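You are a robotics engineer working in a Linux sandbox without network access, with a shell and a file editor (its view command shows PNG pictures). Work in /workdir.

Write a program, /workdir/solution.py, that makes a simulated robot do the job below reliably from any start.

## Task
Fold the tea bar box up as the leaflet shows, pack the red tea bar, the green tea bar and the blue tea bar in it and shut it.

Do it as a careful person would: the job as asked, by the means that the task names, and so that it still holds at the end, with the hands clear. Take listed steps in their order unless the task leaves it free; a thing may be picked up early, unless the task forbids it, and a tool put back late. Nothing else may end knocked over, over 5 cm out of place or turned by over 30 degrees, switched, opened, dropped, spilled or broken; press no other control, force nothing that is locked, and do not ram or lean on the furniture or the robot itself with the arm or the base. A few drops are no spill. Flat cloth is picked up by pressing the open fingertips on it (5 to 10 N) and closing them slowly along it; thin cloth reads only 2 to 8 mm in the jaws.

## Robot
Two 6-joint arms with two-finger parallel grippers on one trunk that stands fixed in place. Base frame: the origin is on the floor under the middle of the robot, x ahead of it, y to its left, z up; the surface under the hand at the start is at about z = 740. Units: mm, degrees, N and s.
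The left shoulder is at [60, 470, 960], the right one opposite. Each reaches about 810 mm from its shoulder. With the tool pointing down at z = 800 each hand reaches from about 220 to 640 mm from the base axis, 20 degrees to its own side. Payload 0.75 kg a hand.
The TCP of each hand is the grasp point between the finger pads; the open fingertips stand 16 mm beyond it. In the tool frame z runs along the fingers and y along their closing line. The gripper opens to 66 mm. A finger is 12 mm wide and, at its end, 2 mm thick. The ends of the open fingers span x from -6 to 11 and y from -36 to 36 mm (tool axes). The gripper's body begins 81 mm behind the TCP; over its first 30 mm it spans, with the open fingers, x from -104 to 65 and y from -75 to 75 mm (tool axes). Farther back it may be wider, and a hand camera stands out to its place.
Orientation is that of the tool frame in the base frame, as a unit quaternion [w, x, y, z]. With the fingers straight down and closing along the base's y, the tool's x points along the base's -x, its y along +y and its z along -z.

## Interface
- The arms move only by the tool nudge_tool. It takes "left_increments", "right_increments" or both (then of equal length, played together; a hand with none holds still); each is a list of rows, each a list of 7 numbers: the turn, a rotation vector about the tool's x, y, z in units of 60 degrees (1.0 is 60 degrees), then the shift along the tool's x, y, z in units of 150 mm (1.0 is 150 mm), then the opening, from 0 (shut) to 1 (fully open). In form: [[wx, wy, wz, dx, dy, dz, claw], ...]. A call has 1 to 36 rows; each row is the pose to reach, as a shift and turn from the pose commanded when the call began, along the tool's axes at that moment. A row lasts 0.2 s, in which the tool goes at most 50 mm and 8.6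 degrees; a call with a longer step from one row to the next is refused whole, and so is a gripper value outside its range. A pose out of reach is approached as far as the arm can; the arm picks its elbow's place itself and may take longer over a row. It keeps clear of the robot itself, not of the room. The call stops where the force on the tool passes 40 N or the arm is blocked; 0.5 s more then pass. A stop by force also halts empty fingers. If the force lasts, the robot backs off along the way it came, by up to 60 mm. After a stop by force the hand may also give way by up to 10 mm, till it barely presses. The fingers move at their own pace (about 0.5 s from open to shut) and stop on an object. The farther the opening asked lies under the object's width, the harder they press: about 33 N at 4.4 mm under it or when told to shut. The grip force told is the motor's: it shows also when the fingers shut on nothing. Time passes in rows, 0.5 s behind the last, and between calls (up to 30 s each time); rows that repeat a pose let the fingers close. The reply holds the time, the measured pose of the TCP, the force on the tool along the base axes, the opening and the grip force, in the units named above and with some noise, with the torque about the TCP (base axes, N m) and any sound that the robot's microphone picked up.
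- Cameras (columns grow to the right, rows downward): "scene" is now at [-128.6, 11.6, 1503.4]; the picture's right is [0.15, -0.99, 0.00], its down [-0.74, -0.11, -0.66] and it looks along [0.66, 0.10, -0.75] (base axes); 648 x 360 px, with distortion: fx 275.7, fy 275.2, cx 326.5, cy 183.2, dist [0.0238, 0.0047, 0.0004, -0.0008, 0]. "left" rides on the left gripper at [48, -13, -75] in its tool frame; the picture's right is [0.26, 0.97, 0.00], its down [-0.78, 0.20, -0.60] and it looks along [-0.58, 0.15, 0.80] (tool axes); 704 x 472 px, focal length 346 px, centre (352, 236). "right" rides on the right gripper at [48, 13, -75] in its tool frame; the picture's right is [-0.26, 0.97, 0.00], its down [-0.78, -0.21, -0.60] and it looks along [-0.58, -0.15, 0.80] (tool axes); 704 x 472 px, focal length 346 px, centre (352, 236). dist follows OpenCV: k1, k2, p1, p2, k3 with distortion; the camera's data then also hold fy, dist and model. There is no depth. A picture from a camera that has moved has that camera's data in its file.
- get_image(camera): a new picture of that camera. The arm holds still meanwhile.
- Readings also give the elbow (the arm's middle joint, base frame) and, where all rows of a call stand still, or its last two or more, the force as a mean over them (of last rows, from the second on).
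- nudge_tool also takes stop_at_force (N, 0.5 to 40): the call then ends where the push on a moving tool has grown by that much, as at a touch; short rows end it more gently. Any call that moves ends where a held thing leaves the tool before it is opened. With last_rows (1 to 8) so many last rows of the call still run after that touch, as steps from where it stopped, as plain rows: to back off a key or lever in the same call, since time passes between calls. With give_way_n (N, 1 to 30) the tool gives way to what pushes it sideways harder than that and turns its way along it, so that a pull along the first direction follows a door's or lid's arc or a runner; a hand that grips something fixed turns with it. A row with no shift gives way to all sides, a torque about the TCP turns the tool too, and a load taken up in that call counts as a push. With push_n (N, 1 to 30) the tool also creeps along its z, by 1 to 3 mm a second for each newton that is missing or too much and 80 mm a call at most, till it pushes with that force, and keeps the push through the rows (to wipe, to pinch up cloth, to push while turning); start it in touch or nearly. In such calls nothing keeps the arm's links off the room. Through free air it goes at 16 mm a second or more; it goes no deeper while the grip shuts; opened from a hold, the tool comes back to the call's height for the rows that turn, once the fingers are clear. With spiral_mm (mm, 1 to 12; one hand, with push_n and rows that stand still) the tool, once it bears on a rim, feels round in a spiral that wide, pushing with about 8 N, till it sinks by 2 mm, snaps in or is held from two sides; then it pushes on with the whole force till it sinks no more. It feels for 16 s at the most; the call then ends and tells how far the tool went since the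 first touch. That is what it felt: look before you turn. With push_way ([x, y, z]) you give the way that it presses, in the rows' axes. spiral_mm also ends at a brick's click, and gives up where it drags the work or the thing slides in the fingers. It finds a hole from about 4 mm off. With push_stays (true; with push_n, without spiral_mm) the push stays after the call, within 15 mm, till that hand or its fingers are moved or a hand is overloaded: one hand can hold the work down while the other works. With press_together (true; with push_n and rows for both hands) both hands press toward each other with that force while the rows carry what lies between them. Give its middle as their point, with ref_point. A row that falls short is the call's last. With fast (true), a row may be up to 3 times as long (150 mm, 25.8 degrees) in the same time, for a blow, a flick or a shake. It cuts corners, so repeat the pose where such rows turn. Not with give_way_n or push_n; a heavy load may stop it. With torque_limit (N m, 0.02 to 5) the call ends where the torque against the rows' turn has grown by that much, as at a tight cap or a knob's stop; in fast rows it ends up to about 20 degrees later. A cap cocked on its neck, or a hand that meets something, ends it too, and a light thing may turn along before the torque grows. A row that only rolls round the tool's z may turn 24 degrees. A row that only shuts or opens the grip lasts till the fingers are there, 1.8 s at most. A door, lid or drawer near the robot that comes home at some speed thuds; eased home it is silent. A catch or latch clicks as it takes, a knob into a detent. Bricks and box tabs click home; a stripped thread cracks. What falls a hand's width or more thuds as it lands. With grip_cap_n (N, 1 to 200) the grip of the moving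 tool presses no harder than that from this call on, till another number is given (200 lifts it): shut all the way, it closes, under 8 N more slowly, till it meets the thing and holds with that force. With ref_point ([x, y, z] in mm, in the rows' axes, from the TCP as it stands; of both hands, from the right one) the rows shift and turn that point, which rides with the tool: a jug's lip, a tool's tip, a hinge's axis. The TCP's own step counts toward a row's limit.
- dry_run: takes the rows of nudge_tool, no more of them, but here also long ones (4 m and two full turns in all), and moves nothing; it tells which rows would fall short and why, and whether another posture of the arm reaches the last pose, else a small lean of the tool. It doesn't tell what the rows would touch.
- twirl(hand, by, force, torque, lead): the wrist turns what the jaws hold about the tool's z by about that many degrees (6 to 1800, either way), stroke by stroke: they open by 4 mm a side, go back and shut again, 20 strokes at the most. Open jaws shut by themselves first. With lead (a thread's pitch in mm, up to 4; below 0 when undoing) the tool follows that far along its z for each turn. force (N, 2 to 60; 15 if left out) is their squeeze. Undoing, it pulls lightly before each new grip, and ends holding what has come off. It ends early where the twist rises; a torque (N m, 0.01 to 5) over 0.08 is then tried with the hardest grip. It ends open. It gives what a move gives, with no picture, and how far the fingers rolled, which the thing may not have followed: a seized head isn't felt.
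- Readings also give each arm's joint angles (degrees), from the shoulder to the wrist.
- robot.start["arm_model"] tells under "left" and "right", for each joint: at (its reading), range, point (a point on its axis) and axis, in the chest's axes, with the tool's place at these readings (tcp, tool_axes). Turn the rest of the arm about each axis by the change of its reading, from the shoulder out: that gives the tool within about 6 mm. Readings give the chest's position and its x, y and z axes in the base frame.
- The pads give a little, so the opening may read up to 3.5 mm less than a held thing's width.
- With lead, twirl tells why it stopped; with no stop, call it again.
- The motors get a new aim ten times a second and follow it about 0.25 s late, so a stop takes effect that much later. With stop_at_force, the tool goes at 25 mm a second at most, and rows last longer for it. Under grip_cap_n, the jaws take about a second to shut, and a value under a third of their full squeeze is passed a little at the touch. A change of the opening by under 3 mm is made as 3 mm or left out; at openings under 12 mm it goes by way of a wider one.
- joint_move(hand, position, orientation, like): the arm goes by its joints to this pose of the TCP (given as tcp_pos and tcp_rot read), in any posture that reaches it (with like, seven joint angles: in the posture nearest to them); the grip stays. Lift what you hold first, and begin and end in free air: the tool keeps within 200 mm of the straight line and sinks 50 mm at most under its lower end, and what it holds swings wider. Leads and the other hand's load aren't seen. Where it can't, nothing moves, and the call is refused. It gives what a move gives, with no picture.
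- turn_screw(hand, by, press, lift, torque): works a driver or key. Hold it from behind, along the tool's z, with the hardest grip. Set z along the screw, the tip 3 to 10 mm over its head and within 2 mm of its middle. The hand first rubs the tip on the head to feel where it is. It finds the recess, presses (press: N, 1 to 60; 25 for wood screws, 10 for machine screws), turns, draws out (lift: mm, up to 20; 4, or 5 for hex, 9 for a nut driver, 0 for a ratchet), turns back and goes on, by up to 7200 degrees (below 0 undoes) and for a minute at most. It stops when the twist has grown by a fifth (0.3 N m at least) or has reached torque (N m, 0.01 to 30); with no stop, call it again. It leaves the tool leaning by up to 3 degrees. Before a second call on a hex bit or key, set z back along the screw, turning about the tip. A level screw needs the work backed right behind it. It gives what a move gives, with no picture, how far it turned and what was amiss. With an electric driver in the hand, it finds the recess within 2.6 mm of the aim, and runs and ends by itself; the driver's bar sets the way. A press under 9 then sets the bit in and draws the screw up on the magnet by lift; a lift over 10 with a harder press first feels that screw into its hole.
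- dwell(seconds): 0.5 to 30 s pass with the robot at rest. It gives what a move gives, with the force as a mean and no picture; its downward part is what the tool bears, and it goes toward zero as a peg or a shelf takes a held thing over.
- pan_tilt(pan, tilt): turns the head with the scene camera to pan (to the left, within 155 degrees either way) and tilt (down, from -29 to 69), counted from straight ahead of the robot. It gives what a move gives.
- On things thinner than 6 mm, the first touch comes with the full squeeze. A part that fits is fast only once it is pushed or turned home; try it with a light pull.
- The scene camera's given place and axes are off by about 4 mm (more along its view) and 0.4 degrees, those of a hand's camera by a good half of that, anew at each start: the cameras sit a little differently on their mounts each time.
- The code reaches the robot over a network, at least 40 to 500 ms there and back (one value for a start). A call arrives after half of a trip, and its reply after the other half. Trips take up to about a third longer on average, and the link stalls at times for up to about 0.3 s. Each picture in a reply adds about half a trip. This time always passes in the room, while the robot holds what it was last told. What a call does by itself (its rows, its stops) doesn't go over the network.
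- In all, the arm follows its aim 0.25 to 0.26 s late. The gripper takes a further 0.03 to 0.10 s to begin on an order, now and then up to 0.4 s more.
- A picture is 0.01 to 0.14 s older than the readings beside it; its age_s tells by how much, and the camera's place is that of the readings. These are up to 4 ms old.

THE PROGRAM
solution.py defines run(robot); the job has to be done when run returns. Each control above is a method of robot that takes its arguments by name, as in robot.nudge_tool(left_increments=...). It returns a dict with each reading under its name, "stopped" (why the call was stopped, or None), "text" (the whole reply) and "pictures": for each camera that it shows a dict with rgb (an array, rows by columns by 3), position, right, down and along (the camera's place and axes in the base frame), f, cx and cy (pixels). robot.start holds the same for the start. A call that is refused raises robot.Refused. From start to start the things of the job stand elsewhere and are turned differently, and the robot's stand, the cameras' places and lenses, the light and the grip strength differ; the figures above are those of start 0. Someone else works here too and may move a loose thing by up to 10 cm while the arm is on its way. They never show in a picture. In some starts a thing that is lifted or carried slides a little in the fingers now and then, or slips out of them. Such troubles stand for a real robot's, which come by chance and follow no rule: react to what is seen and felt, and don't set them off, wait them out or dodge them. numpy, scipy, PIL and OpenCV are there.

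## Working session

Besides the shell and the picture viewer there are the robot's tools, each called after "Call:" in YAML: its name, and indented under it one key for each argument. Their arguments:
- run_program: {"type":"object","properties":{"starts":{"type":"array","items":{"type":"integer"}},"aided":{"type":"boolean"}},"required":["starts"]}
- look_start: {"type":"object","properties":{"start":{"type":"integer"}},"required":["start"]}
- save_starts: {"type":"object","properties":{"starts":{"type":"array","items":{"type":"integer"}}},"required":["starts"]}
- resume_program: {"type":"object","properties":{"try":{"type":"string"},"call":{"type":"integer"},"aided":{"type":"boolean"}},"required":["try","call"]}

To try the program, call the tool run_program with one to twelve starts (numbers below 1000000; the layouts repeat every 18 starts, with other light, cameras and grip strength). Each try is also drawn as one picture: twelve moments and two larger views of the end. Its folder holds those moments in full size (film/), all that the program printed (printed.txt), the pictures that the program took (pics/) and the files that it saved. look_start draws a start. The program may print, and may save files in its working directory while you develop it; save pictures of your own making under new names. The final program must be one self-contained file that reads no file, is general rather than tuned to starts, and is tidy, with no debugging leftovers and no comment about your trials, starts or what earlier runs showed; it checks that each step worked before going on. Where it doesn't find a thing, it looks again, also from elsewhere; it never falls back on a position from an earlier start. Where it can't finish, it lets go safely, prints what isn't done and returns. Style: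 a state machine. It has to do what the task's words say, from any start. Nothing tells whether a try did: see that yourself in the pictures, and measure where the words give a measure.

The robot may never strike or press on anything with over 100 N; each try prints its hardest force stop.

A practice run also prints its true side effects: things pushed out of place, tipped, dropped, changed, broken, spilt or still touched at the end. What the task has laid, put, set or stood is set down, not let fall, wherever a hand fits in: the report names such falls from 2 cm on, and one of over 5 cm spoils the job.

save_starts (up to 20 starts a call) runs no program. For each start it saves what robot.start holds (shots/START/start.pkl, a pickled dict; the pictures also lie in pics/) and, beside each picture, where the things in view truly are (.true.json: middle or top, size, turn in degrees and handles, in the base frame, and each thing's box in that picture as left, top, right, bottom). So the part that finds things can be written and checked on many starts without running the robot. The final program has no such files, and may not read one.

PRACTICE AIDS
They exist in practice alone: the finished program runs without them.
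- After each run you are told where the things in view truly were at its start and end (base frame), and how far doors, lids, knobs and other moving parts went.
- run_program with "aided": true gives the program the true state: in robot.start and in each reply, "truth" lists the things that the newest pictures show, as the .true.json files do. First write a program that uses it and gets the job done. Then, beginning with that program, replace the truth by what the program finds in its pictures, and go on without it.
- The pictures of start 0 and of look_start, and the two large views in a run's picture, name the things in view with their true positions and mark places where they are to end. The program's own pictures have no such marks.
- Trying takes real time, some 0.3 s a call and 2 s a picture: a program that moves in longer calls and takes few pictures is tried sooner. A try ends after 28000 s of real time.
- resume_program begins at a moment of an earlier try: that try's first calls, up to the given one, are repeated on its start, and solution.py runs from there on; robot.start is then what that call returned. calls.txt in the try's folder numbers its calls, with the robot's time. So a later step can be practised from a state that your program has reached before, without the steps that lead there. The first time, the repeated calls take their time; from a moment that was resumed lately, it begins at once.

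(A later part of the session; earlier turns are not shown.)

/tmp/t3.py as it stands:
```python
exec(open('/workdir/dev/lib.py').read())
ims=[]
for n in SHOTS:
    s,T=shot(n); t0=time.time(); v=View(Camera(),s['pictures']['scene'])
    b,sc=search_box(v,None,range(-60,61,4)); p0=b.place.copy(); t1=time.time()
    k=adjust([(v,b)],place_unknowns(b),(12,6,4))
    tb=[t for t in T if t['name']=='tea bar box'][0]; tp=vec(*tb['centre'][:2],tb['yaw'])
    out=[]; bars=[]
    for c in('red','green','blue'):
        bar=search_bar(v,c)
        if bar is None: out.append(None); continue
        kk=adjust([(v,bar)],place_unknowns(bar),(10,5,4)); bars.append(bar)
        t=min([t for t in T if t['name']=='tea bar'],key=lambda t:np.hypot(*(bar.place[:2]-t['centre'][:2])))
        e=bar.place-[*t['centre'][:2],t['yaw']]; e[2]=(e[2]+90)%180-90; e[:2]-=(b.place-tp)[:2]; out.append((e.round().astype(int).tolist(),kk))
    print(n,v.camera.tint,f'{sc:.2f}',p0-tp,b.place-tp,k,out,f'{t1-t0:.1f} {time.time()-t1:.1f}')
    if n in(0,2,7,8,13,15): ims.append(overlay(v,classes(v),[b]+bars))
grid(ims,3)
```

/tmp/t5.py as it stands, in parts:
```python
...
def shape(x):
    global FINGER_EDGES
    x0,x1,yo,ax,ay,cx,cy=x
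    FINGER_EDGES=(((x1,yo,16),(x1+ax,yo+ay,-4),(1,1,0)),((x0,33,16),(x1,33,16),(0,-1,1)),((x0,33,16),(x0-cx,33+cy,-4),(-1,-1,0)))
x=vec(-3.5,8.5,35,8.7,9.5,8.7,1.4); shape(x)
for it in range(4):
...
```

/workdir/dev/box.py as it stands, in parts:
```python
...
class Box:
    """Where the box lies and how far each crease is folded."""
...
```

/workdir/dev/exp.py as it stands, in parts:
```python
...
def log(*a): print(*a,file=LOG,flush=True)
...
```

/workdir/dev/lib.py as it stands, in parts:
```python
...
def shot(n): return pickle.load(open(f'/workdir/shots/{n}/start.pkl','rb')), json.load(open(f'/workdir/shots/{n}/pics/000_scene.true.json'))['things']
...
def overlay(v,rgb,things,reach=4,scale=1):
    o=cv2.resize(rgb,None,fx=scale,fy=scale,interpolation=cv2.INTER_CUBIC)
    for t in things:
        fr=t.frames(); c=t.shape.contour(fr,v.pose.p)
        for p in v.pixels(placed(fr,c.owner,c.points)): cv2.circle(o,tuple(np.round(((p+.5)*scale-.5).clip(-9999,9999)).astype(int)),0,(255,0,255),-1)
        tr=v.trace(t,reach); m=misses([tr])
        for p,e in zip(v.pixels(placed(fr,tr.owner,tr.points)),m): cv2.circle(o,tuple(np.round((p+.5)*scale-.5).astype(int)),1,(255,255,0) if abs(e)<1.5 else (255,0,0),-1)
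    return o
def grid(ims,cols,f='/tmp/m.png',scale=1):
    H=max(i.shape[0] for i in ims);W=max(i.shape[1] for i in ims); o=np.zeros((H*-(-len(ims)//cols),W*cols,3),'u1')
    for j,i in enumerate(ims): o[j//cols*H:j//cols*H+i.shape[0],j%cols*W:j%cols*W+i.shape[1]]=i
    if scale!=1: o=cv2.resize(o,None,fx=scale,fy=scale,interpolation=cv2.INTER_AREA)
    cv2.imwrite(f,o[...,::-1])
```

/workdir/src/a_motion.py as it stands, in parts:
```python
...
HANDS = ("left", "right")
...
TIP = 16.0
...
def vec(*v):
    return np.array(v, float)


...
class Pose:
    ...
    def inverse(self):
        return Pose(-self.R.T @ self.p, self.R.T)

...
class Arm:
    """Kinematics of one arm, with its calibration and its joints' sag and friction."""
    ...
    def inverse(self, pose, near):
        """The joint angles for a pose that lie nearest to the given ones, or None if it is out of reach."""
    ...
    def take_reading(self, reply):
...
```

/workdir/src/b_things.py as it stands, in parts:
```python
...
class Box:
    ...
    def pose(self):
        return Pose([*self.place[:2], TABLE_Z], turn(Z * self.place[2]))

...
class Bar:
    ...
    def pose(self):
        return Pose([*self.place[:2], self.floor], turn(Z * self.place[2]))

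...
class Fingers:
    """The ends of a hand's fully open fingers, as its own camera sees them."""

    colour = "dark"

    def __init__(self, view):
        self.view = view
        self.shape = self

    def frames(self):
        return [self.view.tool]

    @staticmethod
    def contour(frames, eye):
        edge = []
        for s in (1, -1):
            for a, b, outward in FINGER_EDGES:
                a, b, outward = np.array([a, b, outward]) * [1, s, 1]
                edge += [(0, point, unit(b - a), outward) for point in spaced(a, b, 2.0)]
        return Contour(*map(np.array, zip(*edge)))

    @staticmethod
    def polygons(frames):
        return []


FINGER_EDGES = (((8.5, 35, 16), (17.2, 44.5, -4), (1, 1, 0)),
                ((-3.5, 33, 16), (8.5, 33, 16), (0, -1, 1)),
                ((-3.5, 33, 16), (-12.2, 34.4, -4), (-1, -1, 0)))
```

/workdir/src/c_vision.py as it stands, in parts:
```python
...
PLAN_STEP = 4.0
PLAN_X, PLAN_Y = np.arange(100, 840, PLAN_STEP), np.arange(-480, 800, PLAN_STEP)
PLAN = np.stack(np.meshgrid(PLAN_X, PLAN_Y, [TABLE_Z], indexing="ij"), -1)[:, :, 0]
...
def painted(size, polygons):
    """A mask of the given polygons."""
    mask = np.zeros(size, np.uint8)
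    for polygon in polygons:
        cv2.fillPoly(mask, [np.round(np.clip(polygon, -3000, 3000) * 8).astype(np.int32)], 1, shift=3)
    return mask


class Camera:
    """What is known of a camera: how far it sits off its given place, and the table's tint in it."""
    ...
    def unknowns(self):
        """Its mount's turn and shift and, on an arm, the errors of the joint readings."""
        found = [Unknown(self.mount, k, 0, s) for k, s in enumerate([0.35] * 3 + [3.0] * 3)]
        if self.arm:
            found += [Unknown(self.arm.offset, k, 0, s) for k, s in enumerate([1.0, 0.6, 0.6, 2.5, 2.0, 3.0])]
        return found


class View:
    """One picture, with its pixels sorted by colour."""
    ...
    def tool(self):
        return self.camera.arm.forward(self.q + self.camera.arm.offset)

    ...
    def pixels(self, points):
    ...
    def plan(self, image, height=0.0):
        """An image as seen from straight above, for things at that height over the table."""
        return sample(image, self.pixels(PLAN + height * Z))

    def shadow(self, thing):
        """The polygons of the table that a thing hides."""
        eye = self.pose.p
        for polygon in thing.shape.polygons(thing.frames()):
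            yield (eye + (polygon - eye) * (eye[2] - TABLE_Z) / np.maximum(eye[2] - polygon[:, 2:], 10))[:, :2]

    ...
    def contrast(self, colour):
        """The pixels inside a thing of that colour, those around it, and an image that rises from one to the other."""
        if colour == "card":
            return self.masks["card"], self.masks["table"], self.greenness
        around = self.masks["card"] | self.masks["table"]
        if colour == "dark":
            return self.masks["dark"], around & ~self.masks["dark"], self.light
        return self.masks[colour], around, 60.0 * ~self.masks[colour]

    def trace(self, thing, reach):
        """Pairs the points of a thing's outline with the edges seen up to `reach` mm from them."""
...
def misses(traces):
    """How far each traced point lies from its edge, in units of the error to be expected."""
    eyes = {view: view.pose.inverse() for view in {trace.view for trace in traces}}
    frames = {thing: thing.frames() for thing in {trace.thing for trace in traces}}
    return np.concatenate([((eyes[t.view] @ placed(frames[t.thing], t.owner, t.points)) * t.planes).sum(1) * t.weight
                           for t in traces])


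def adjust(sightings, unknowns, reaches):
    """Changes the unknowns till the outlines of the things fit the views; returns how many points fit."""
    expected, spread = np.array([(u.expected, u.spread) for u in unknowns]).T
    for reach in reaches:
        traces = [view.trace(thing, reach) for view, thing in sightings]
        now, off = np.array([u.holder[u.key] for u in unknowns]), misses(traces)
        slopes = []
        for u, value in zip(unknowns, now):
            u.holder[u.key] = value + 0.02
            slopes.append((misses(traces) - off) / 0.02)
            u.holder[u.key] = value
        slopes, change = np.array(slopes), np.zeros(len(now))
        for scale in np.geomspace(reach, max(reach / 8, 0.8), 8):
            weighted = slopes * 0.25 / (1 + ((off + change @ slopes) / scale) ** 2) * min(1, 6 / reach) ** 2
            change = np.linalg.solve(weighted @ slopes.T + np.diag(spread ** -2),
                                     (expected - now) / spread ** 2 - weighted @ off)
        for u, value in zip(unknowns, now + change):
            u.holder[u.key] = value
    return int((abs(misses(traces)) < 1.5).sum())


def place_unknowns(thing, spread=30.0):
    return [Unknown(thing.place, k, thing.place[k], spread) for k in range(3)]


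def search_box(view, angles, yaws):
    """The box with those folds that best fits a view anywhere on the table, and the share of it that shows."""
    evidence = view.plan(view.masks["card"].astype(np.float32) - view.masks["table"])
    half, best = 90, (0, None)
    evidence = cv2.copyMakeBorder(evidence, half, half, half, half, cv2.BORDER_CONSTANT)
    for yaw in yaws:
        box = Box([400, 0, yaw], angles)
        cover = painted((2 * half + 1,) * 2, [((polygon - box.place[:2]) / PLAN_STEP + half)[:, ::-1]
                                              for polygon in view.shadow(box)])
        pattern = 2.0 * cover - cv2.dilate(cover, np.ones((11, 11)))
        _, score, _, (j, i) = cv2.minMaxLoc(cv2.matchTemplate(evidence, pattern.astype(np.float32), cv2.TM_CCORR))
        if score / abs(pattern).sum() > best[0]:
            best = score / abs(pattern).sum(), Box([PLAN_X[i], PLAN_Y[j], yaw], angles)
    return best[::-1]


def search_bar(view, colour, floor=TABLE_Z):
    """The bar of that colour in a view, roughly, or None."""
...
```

View /tmp/m.png

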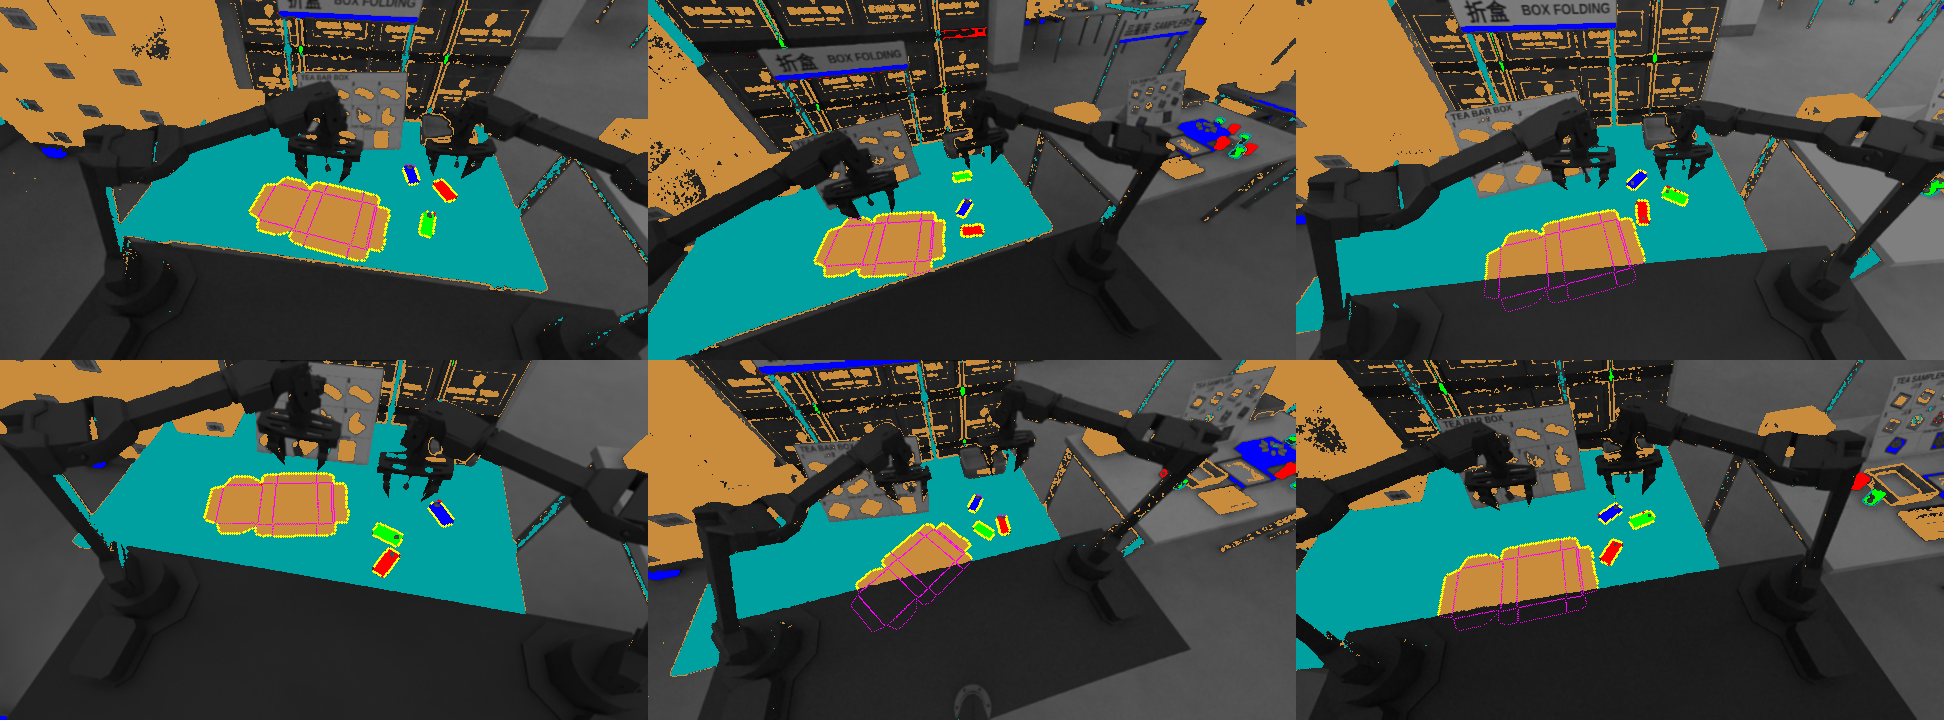

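```bash
cd /workdir; python3 - <<'E'
p='src/c_vision.py'; s=open(p).read()
a=s.index('def search_box')
s=s[:a]+'''def search(view, thing, yaws):
    """Moves a thing to where on the table it best fits a view; returns the share of it that shows there."""
    inside, around, _ = view.contrast(thing.colour)
    half = int(1.5 * abs(thing.shape.points).max() / PLAN_STEP) + 8
    evidence = cv2.copyMakeBorder(view.plan(np.dstack([inside, around])), *[half] * 4, cv2.BORDER_CONSTANT)
    best = 0, thing.place.copy()
    for thing.place[2] in yaws:
        cover = painted((2 * half + 1,) * 2, [((polygon - thing.place[:2]) / PLAN_STEP + half)[:, ::-1]
                                              for polygon in view.shadow(thing)]).astype(np.float32)
        pattern = np.dstack([2 * cover - cv2.dilate(cover, np.ones((9, 9))), -cover]) / cover.sum()
        _, score, _, (j, i) = cv2.minMaxLoc(cv2.matchTemplate(evidence, pattern, cv2.TM_CCORR))
        if score > best[0]:
            best = score, (PLAN_X[i], PLAN_Y[j], thing.place[2])
    thing.place[:] = best[1]
    return best[0]
'''
s=s.replace("np.array([(u.expected, u.spread) for u in unknowns]).T","np.array([(u.expected, u.spread) for u in unknowns], float).T")
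s=s.replace("np.arange(-480, 800, PLAN_STEP)","np.arange(-460, 800, PLAN_STEP)")
open(p,'w').write(s)
s=open('/tmp/t3.py').read()
s=s.replace("b,sc=search_box(v,None,range(-60,61,4))","b=Box([400,0,0]); sc=search(v,b,range(-60,61,4))").replace("bar=search_bar(v,c)\n        if bar is None: out.append(None); continue","bar=Bar(c,[450,-200,0]); sb=search(v,bar,range(0,180,8))").replace("tolist(),kk)","tolist(),kk,round(sb,2))").replace("v.camera.tint,","").replace("p0-tp,","")
open('/tmp/t3.py','w').write(s)
E
python3 /tmp/t3.py | cut -c1-200 | sed -n '1,4p;10,14p;18p;21,22p;27p'; sed -i '/^print(\[tuple/d' /tmp/t5.py; python3 /tmp/t5.py
```

```text
0 0.90 [-4.39 -1.19  0.69] 216 [([-2, 6, 0], 38, 0.77), ([0, 4, -1], 34, 0.6), ([-1, 4, -3], 29, 0.56)] 0.4 0.4
1 0.92 [-9.32 -9.83  0.84] 208 [([2, 2, -1], 37, 0.6), ([-1, 3, 1], 37, 0.58), ([2, 1, 0], 33, 0.62)] 0.4 0.4
2 0.94 [ 2.54 -2.93 -0.57] 189 [([-1, 2, -1], 39, 0.72), ([-1, -1, -1], 40, 0.72), ([0, -2, -1], 34, 0.62)] 0.4 0.4
3 0.90 [ 1.17 -5.85 -0.56] 204 [([0, 2, 0], 39, 0.72), ([-2, 0, -2], 40, 0.67), ([-1, 0, 0], 34, 0.61)] 0.4 0.4
9 0.93 [ 6.42 -6.71  0.62] 210 [([-1, 0, -2], 40, 0.74), ([0, -1, 0], 37, 0.6), ([4, -3, -1], 33, 0.61)] 0.4 0.4
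10 0.95 [-2.39  1.27 -0.61] 208 [([0, -1, 0], 40, 0.74), ([2, -4, -2], 27, 0.54), ([-1, -1, -2], 39, 0.71)] 0.4 0.4
11 0.92 [ 4.98 -6.32 -0.9 ] 201 [([0, 0, 0], 39, 0.69), ([1, -1, 0], 40, 0.69), ([6, -2, 0], 36, 0.73)] 0.4 0.5
12 0.93 [-13.65   6.93  -1.5 ] 174 [([0, 1, 2], 25, 0.51), ([-2, 2, 0], 39, 0.62), ([-1, 1, -2], 24, 0.46)] 0.4 0.4
13 0.53 [-6.22  4.57 -1.43] 111 [([4, 0, 0], 33, 0.67), ([-1, 1, 1], 40, 0.61), ([1, -1, -1], 32, 0.6)] 0.4 0.4
17 0.80 [-5.95 -4.94 -0.76] 143 [([-1, 1, 1], 39, 0.64), ([-1, 1, -1], 38, 0.69), ([-1, 2, -2], 15, 0.45)] 0.4 0.4
38 0.91 [-7.55 -9.72  0.05] 200 [([4, 3, 0], 40, 0.7), ([5, 3, -4], 26, 0.33), ([4, 1, -1], 35, 0.62)] 0.4 0.4
46 0.94 [ 5.52 -2.07 -0.33] 210 [([3, -1, 0], 40, 0.69), ([5, 1, -3], 25, 0.48), ([4, 0, -4], 29, 0.56)] 0.4 0.4
102 0.94 [ 8.62 -3.51 -0.93] 177 [([-2, 0, 0], 25, 0.53), ([1, -1, 0], 40, 0.69), ([2, -1, 2], 37, 0.67)] 0.4 0.4Traceback (most recent call last):
  File "/tmp/t5.py", line 27, in <module>
    r=least_squares(res,np.r_[x,np.concatenate([v.camera.mount[3:] for v,t in TR])],loss='soft_l1'); x=r.x[:7]; shape(x); M=r.x[7:].reshape(-1,3)
                                ~~~~~~~~~~~~~~^^^^^^^^^^^^^^^^^^^^^^^^^^^^^^^^^^^^
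ValueError: need at least one array to concatenate
```

View /tmp/m.png

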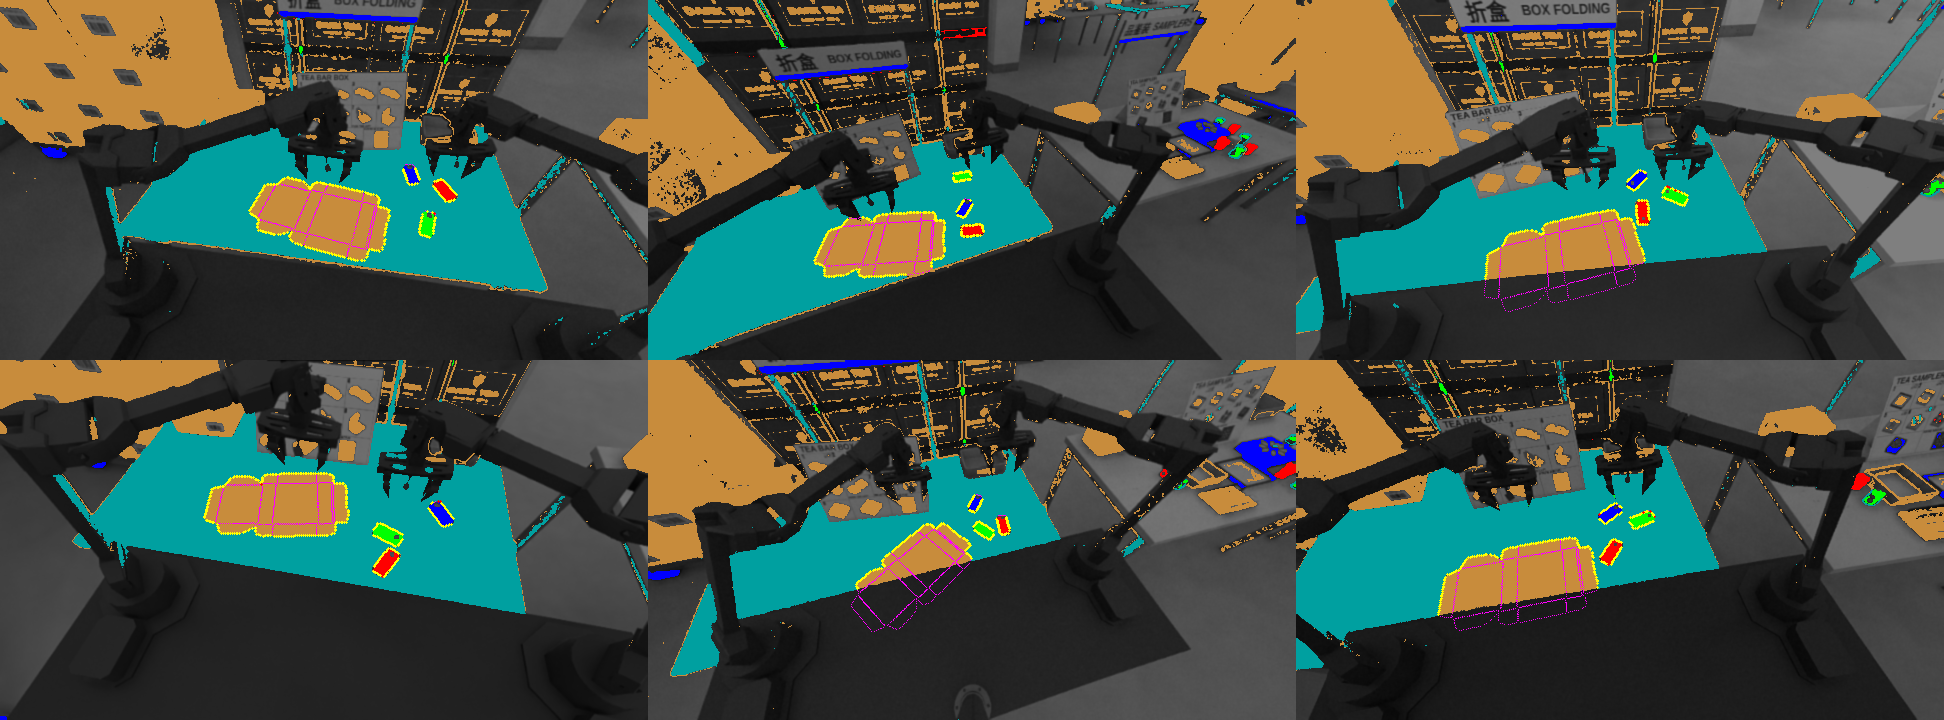

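```bash
cd /workdir; python3 - <<'E'
p='src/c_vision.py'; s=open(p).read()
s=s.replace('''        around = self.masks["card"] | self.masks["table"]
        if colour == "dark":
            return self.masks["dark"], around & ~self.masks["dark"], self.light
        return self.masks[colour], around, 60.0 * ~self.masks[colour]''','''        if colour == "dark":
            return self.masks["dark"], ~self.masks["dark"], self.light
        return self.masks[colour], self.masks["card"] | self.masks["table"], 60.0 * ~self.masks[colour]''')
open(p,'w').write(s)
E
sed -i 's/if k>42/if k>38/' /tmp/t5.py; python3 /tmp/t5.py
```

```text
Traceback (most recent call last):
  File "/tmp/t5.py", line 27, in <module>
    r=least_squares(res,np.r_[x,np.concatenate([v.camera.mount[3:] for v,t in TR])],loss='soft_l1'); x=r.x[:7]; shape(x); M=r.x[7:].reshape(-1,3)
                                ~~~~~~~~~~~~~~^^^^^^^^^^^^^^^^^^^^^^^^^^^^^^^^^^^^
ValueError: need at least one array to concatenate
```

View /tmp/m.png

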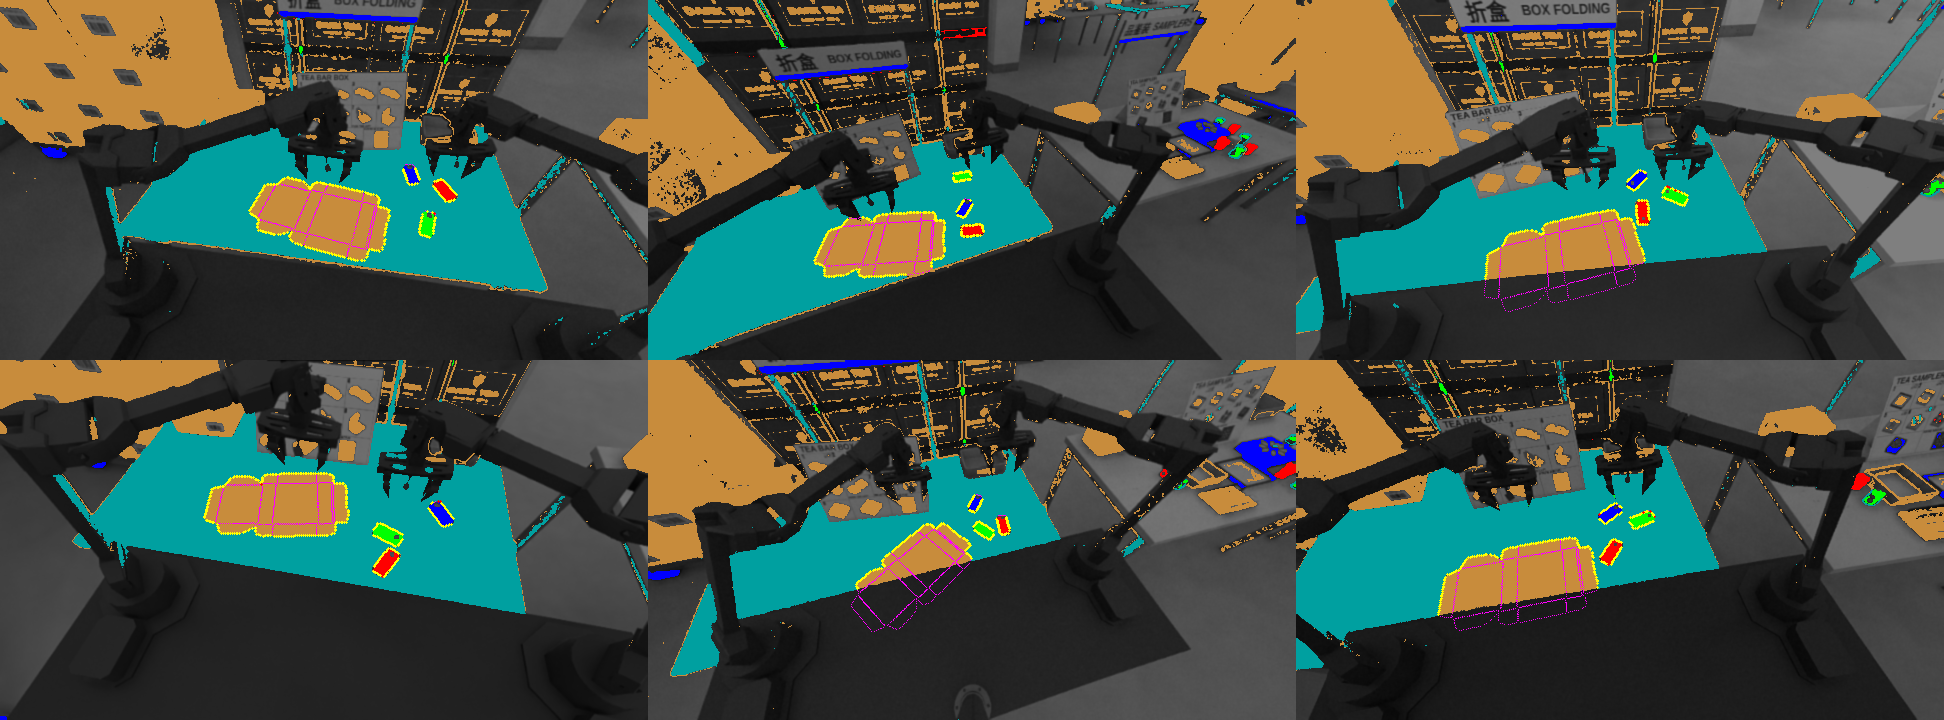

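```bash
cd /workdir; cat > /tmp/t6.py <<'E'
exec(open('/workdir/dev/lib.py').read())
ims=[]
for n in (0,4):
    s,T=shot(n)
    for h in HANDS:
        v=View(Camera(Arm(s,h)),s['pictures'][h]); f=Fingers(v)
        print(len(v.trace(f,8).points),v.pixels(v.tool@vec(8.5,35,16)),v.pixels(v.tool@vec(8.5,-35,16)))
        ims.append(overlay(v,s['pictures'][h]['rgb'],[f],8,2)[160:560,280:1130])
grid(ims,2)
E
python3 /tmp/t6.py
```

```text
54 [471.61 187.82] [229.34 127.91]
54 [473.64 126.41] [233.36 186.38]
54 [474.17 190.99] [232.63 131.79]
54 [466.35 127.93] [228.49 187.33]
```

View /tmp/m.png

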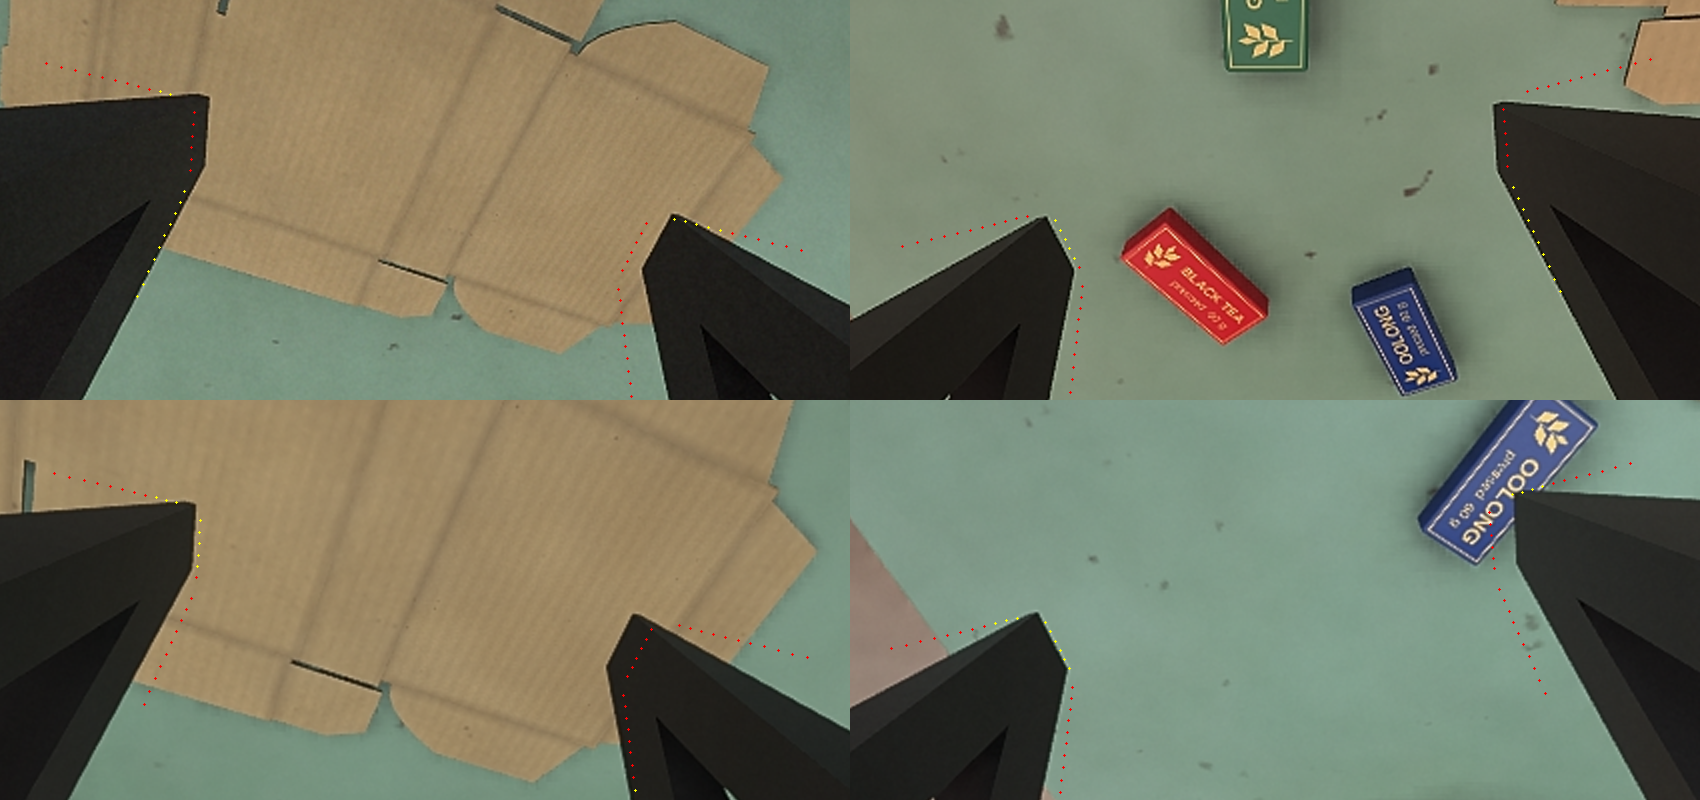

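```bash
cd /workdir; sed -i 's/-3.5,8.5,35,8.7,9.5,8.7,1.4/-3.5,8.5,35,1.5,9.5,8.7,1.4/g; s/if k>38/if k>(35 if it==0 else 45)/' /tmp/t5.py; python3 /tmp/t5.py
```

```text
60 [-1.74  8.16 35.28  3.85  9.2   7.18  1.99] mount mean [-0.03  0.05 -0.02] sd [1.54 1.72 2.04] res 0.05586579449459351 L [-0.34 -0.13 -0.68]
60 [-1.78  8.   35.53  4.03  8.68  7.12  1.96] mount mean [-0.02  0.05 -0.14] sd [1.54 1.71 1.95] res 0.019306676499809328 L [-0.33 -0.13 -0.8 ]
60 [-1.76  7.95 35.62  4.13  8.4   7.1   1.94] mount mean [-0.02  0.05 -0.15] sd [1.54 1.71 1.95] res 0.01745620811955817 L [-0.33 -0.12 -0.8 ]
60 [-1.75  7.94 35.66  4.13  8.41  7.15  1.96] mount mean [-0.02  0.05 -0.15] sd [1.53 1.71 1.94] res 0.01942211566648311 L [-0.33 -0.13 -0.81]
```

View /tmp/m.png

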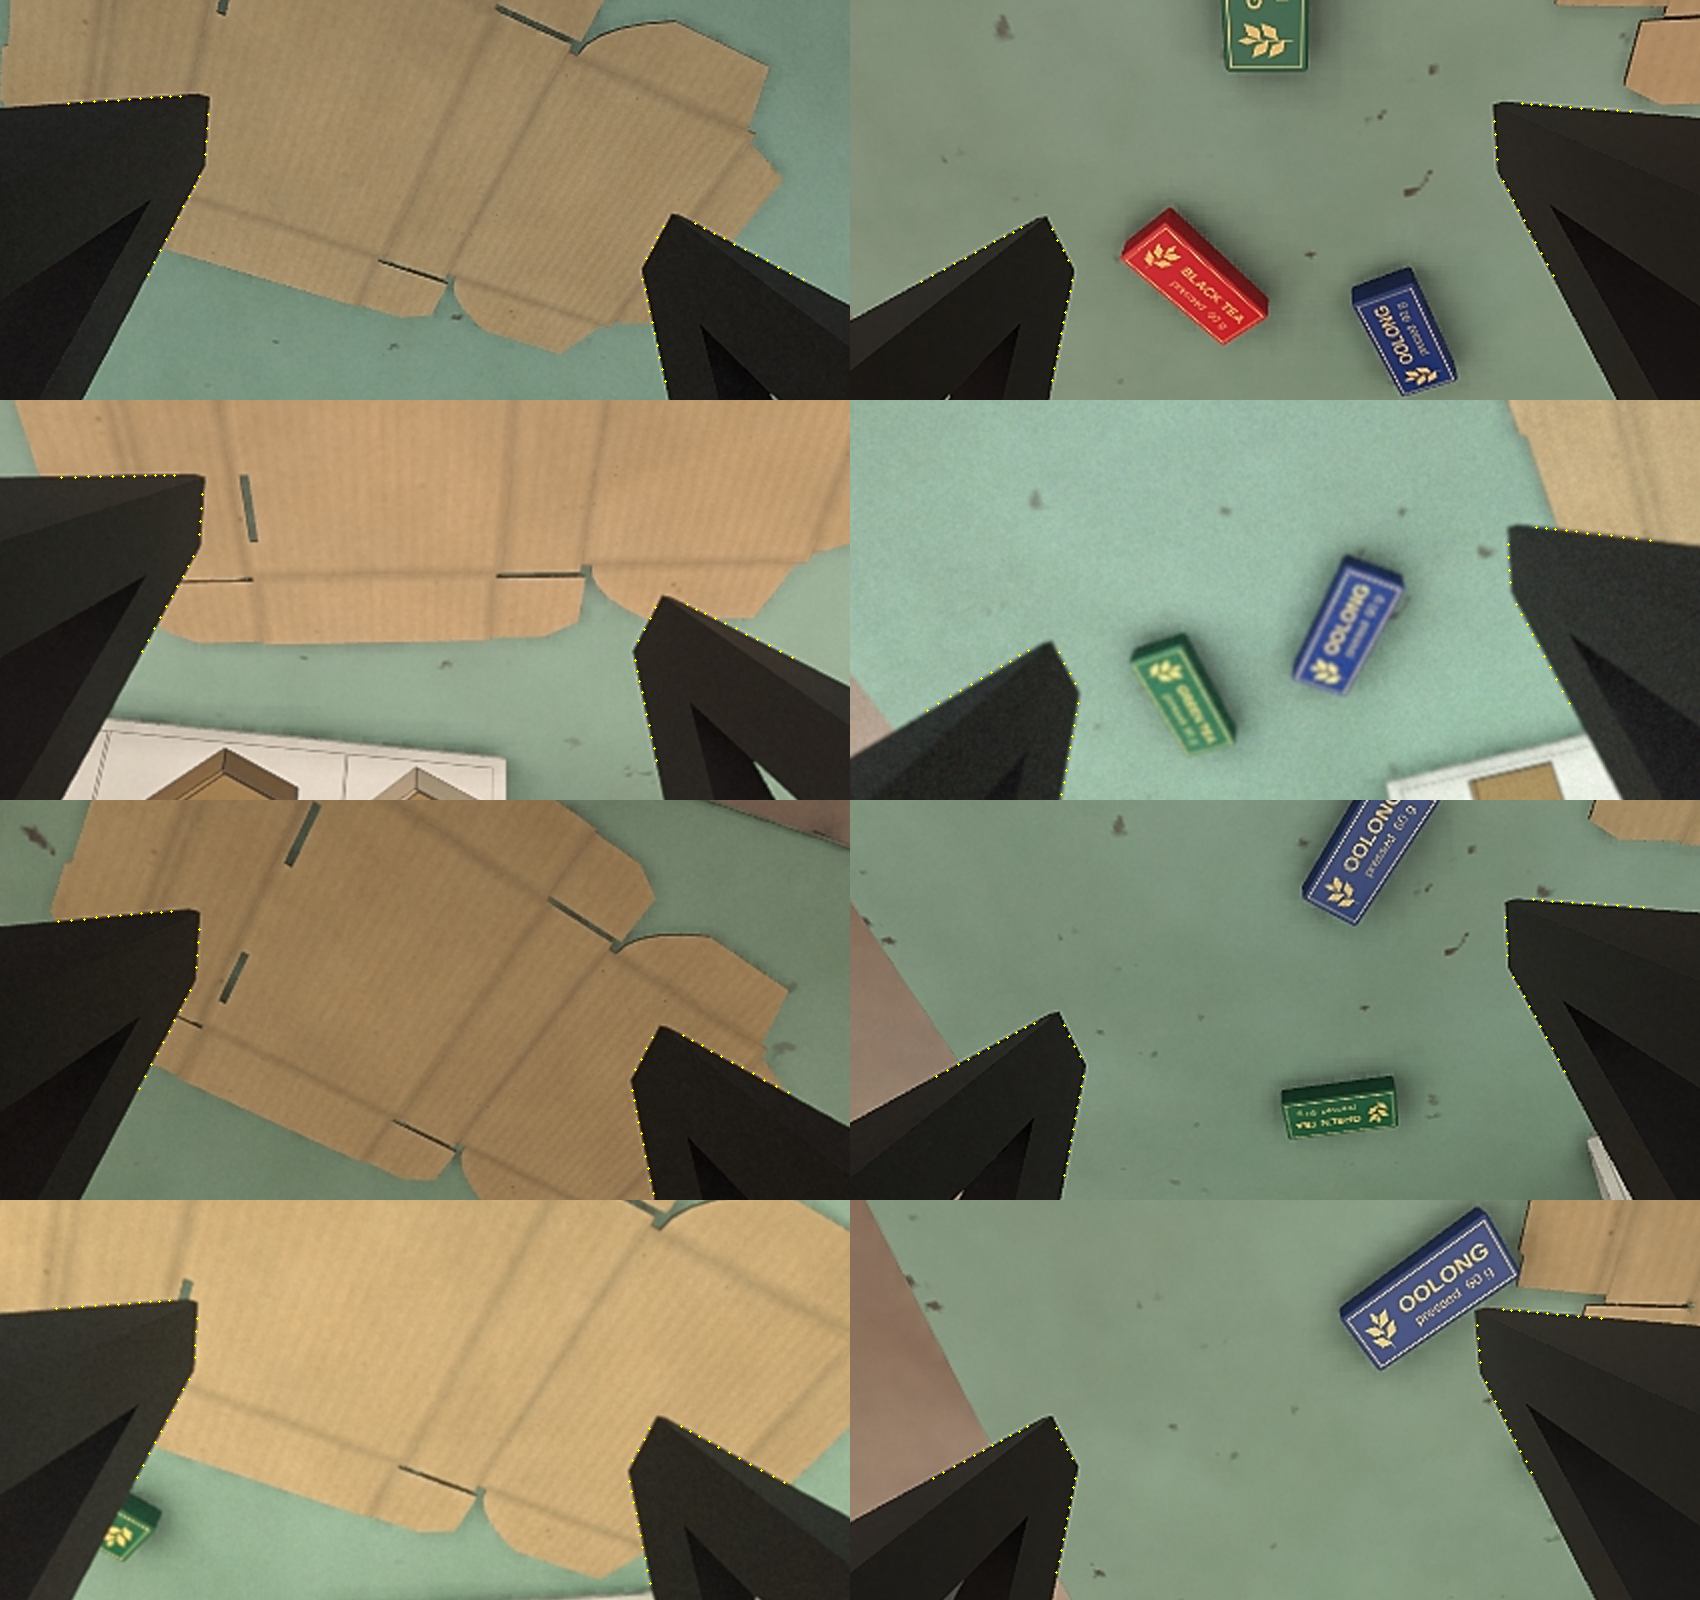

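```bash
cd /workdir; python3 - <<'E'
p='src/b_things.py'; s=open(p).read()
a=s.index('FINGER_EDGES = (')
s=s[:a].rstrip()+'\n'
s=s.replace('''    colour = "dark"
''','''    colour = "dark"
    EDGES = (((7.95, 35.65, 16), (12.1, 44.05, -4), (1, 1, 0)),
             ((-1.75, 33, 16), (7.95, 33, 16), (0, -1, 1)),
             ((-1.75, 33, 16), (-8.9, 34.95, -4), (-1, -1, 0)))
''').replace("in FINGER_EDGES","in Fingers.EDGES")
open(p,'w').write(s)
E
cat > /tmp/t7.py <<'E'
exec(open('/workdir/dev/lib.py').read())
from PIL import Image
for n in (0,4):
    L=pickle.load(open(f'runs/004_start{n}/log.pkl','rb')); s,T=shot(n)
    tb=[t for t in T if t['name']=='tea bar box'][0]
    if n==0: print(list(L['log'][0]['im']),list(L['log'][0]['r2'])[:5])
    def build():
        arms={h:Arm(s,h) for h in HANDS}; cams={h:Camera(arms[h]) for h in HANDS}; V={h:[] for h in HANDS}
        files={h:sorted(glob.glob(f'runs/004_start{n}/pics/*_{h}.png'))[1:] for h in HANDS}
        for e in L['log']:
            h=e['h']; arms[h].take_reading(e['r2']); im=dict(e['im'])
            if 'rgb' not in im: im['rgb']=np.array(Image.open(files[h][len(V[h])]).convert('RGB'))
            v=View(cams[h],im); v.rgb=im['rgb']; V[h].append(v)
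        return arms,cams,V
    arms,cams,V=build(); ref=None
    rng=np.random.default_rng(0)
    for cnt in (22,2,2,3,3,5,5,7):
        for h in HANDS: arms[h].offset[:]=0; cams[h].mount[:]=0
        head=Camera(); sv=View(head,s['pictures']['scene']); b=Box([400,0,0]); search(sv,b,range(-60,61,4)); adjust([(sv,b)],place_unknowns(b),(12,6))
        t0=time.time(); W=[V[h][i] for h in HANDS for i in rng.choice(len(V[h]),min(cnt,len(V[h])),replace=False)]
        F=[(w,Fingers(w)) for h in HANDS for w in [x for x in W if x.camera is cams[h]][:2]]
        U=place_unknowns(b)+head.unknowns()+sum((cams[h].unknowns() for h in HANDS),[])
        adjust(F,[u for h in HANDS for u in cams[h].unknowns()[3:6]],(7,3))
        k=adjust([(w,b) for w in W+[sv]],[u for u in U if not any(u.holder is cams[h].mount for h in HANDS)],(40,28,18,10,6))
        k=adjust([(w,b) for w in W+[sv]]+F,U,(4,3,2))
        tips={h:np.array([b.pose.inverse()@(v.tool@(TIP*Z)) for v in V[h]]) for h in HANDS}
        if ref is None: ref=tips
        print(n,cnt,k,f'{time.time()-t0:.1f}s',b.place-[*tb['centre'][:2],tb['yaw']],*[f"{arms[h].offset} rms {np.sqrt(((tips[h]-ref[h])**2).mean(0))}" for h in HANDS])
        if cnt==22: print('   mounts',cams['left'].mount,cams['right'].mount,head.mount, 'med miss',np.median(abs(misses([w.trace(b,3) for w in W])))); grid([overlay(v,v.rgb,[b]) for v in (V['left'][0],V['left'][9],V['right'][3],V['right'][12])],2)
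E
python3 /tmp/t7.py
```

```text
['position', 'right', 'down', 'along', 'f', 'cx', 'cy', 'age_s', 'rgb'] ['stopped', 'text', 'time', 'left_tcp_pos', 'left_tcp_rot']
0 22 4168 4.0s [-0.34  0.99  0.65] [ 0.63  0.08 -0.04 -2.35  0.39  0.27] rms [0. 0. 0.] [ 1.45  0.62 -0.48 -2.91 -1.07 -1.13] rms [0. 0. 0.]
   mounts [ 0.1  -0.31 -0.07 -2.39 -2.08  1.65] [ 0.06 -0.05 -0.06  0.13  0.64 -0.98] [ 0.19 -0.06 -0.04 -0.18 -0.73 -0.63] med miss 1.2439931081350521e-13
0 2 764 0.5s [-0.55 -0.8   0.44] [ 0.71  0.26 -0.15 -2.51 -0.04  0.19] rms [0.98 0.74 1.39] [ 1.36  0.25  0.03 -2.92 -1.13 -1.06] rms [0.47 0.45 1.01]
0 2 711 0.5s [-0.69 -0.82  0.63] [ 0.74  0.12 -0.04 -2.16  0.23  0.49] rms [0.65 0.39 0.38] [ 1.43  0.23  0.03 -2.89 -1.14 -1.05] rms [0.4  0.71 1.17]
0 3 905 0.7s [0.01 0.12 0.63] [ 0.59  0.1   0.   -2.33  0.22  0.25] rms [0.13 0.82 0.39] [ 1.4   0.4  -0.2  -2.95 -1.2  -1.24] rms [0.15 0.3  0.63]
0 3 902 0.7s [0.33 1.99 0.79] [ 0.58  0.    0.02 -2.38  0.29  0.56] rms [0.15 0.73 0.35] [ 1.43  0.5  -0.41 -2.83 -1.29 -1.48] rms [0.44 0.32 0.83]
0 5 1164 1.1s [-0.21  1.45  0.78] [ 0.61  0.1   0.01 -2.32  0.36  0.36] rms [0.16 0.23 0.33] [ 1.44  0.57 -0.46 -2.95 -1.12 -1.21] rms [0.09 0.29 0.35]
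0 5 1300 1.1s [-1.26  0.43  0.38] [ 0.74  0.14 -0.13 -2.42  0.43  0.2 ] rms [0.36 0.28 0.1 ] [ 1.47  0.33 -0.01 -2.82 -1.23 -0.99] rms [0.34 0.6  0.44]
0 7 1573 1.5s [-1.67  1.49  0.69] [ 0.67  0.01  0.02 -2.34  0.54  0.36] rms [0.68 0.22 0.48] [ 1.54  0.52 -0.31 -2.8  -1.15 -1.29] rms [0.18 0.21 0.18]
4 22 4080 4.0s [ 4.69 -0.04  0.36] [ 0.03  0.32 -0.39 -0.49 -0.66  1.77] rms [0. 0. 0.] [ 0.39  0.18 -0.36 -0.4  -1.35  4.09] rms [0. 0. 0.]
   mounts [-0.06  0.03 -0.13  2.14  1.41 -4.09] [-0.   -0.1  -0.01 -1.96 -1.05  4.04] [ 0.2   0.06 -0.08  0.29 -1.1   1.34] med miss 9.778384652879226e-14
4 2 775 0.5s [ 4.46 -1.43  0.51] [ 0.24  0.17  0.03 -0.58 -1.2   1.97] rms [0.95 0.62 0.82] [ 0.27  0.03 -0.1  -0.37 -1.26  3.76] rms [0.3  0.27 0.24]
4 2 690 0.5s [2.25 0.73 0.36] [ 0.24  0.1   0.02 -0.57 -0.81  2.09] rms [0.44 0.89 0.12] [ 0.53  0.07 -0.15 -0.13 -1.49  4.1 ] rms [0.54 0.43 0.3 ]
4 3 870 0.7s [ 4.62 -0.59  0.3 ] [ 0.2   0.28 -0.28 -0.53 -0.78  1.83] rms [1.13 0.41 0.2 ] [ 0.35  0.14 -0.2  -0.36 -1.44  4.05] rms [0.1  0.18 0.38]
4 3 943 0.7s [ 3.85 -1.68  0.47] [ 0.28  0.28 -0.3  -0.56 -0.9   2.17] rms [0.61 0.29 0.23] [ 0.35 -0.06 -0.1  -0.2  -1.3   3.79] rms [0.19 1.07 1.  ]
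4 5 1463 1.0s [ 4.54 -0.4   0.28] [ 0.11  0.29 -0.33 -0.52 -0.72  1.71] rms [0.46 0.09 0.04] [ 0.38  0.09 -0.22 -0.41 -1.43  4.12] rms [0.2  0.18 0.19]
4 5 1246 1.1s [ 3.91 -0.28  0.45] [ 0.21  0.22 -0.2  -0.55 -0.82  2.06] rms [0.46 0.49 0.09] [ 0.42  0.01 -0.12 -0.35 -1.4   4.05] rms [0.11 0.2  0.39]
4 7 1715 1.4s [ 3.77 -1.04  0.28] [ 0.23  0.17 -0.23 -0.51 -0.81  1.82] rms [0.49 0.19 0.56] [ 0.38  0.05 -0.12 -0.33 -1.37  3.99] rms [0.42 0.39 0.15]
```

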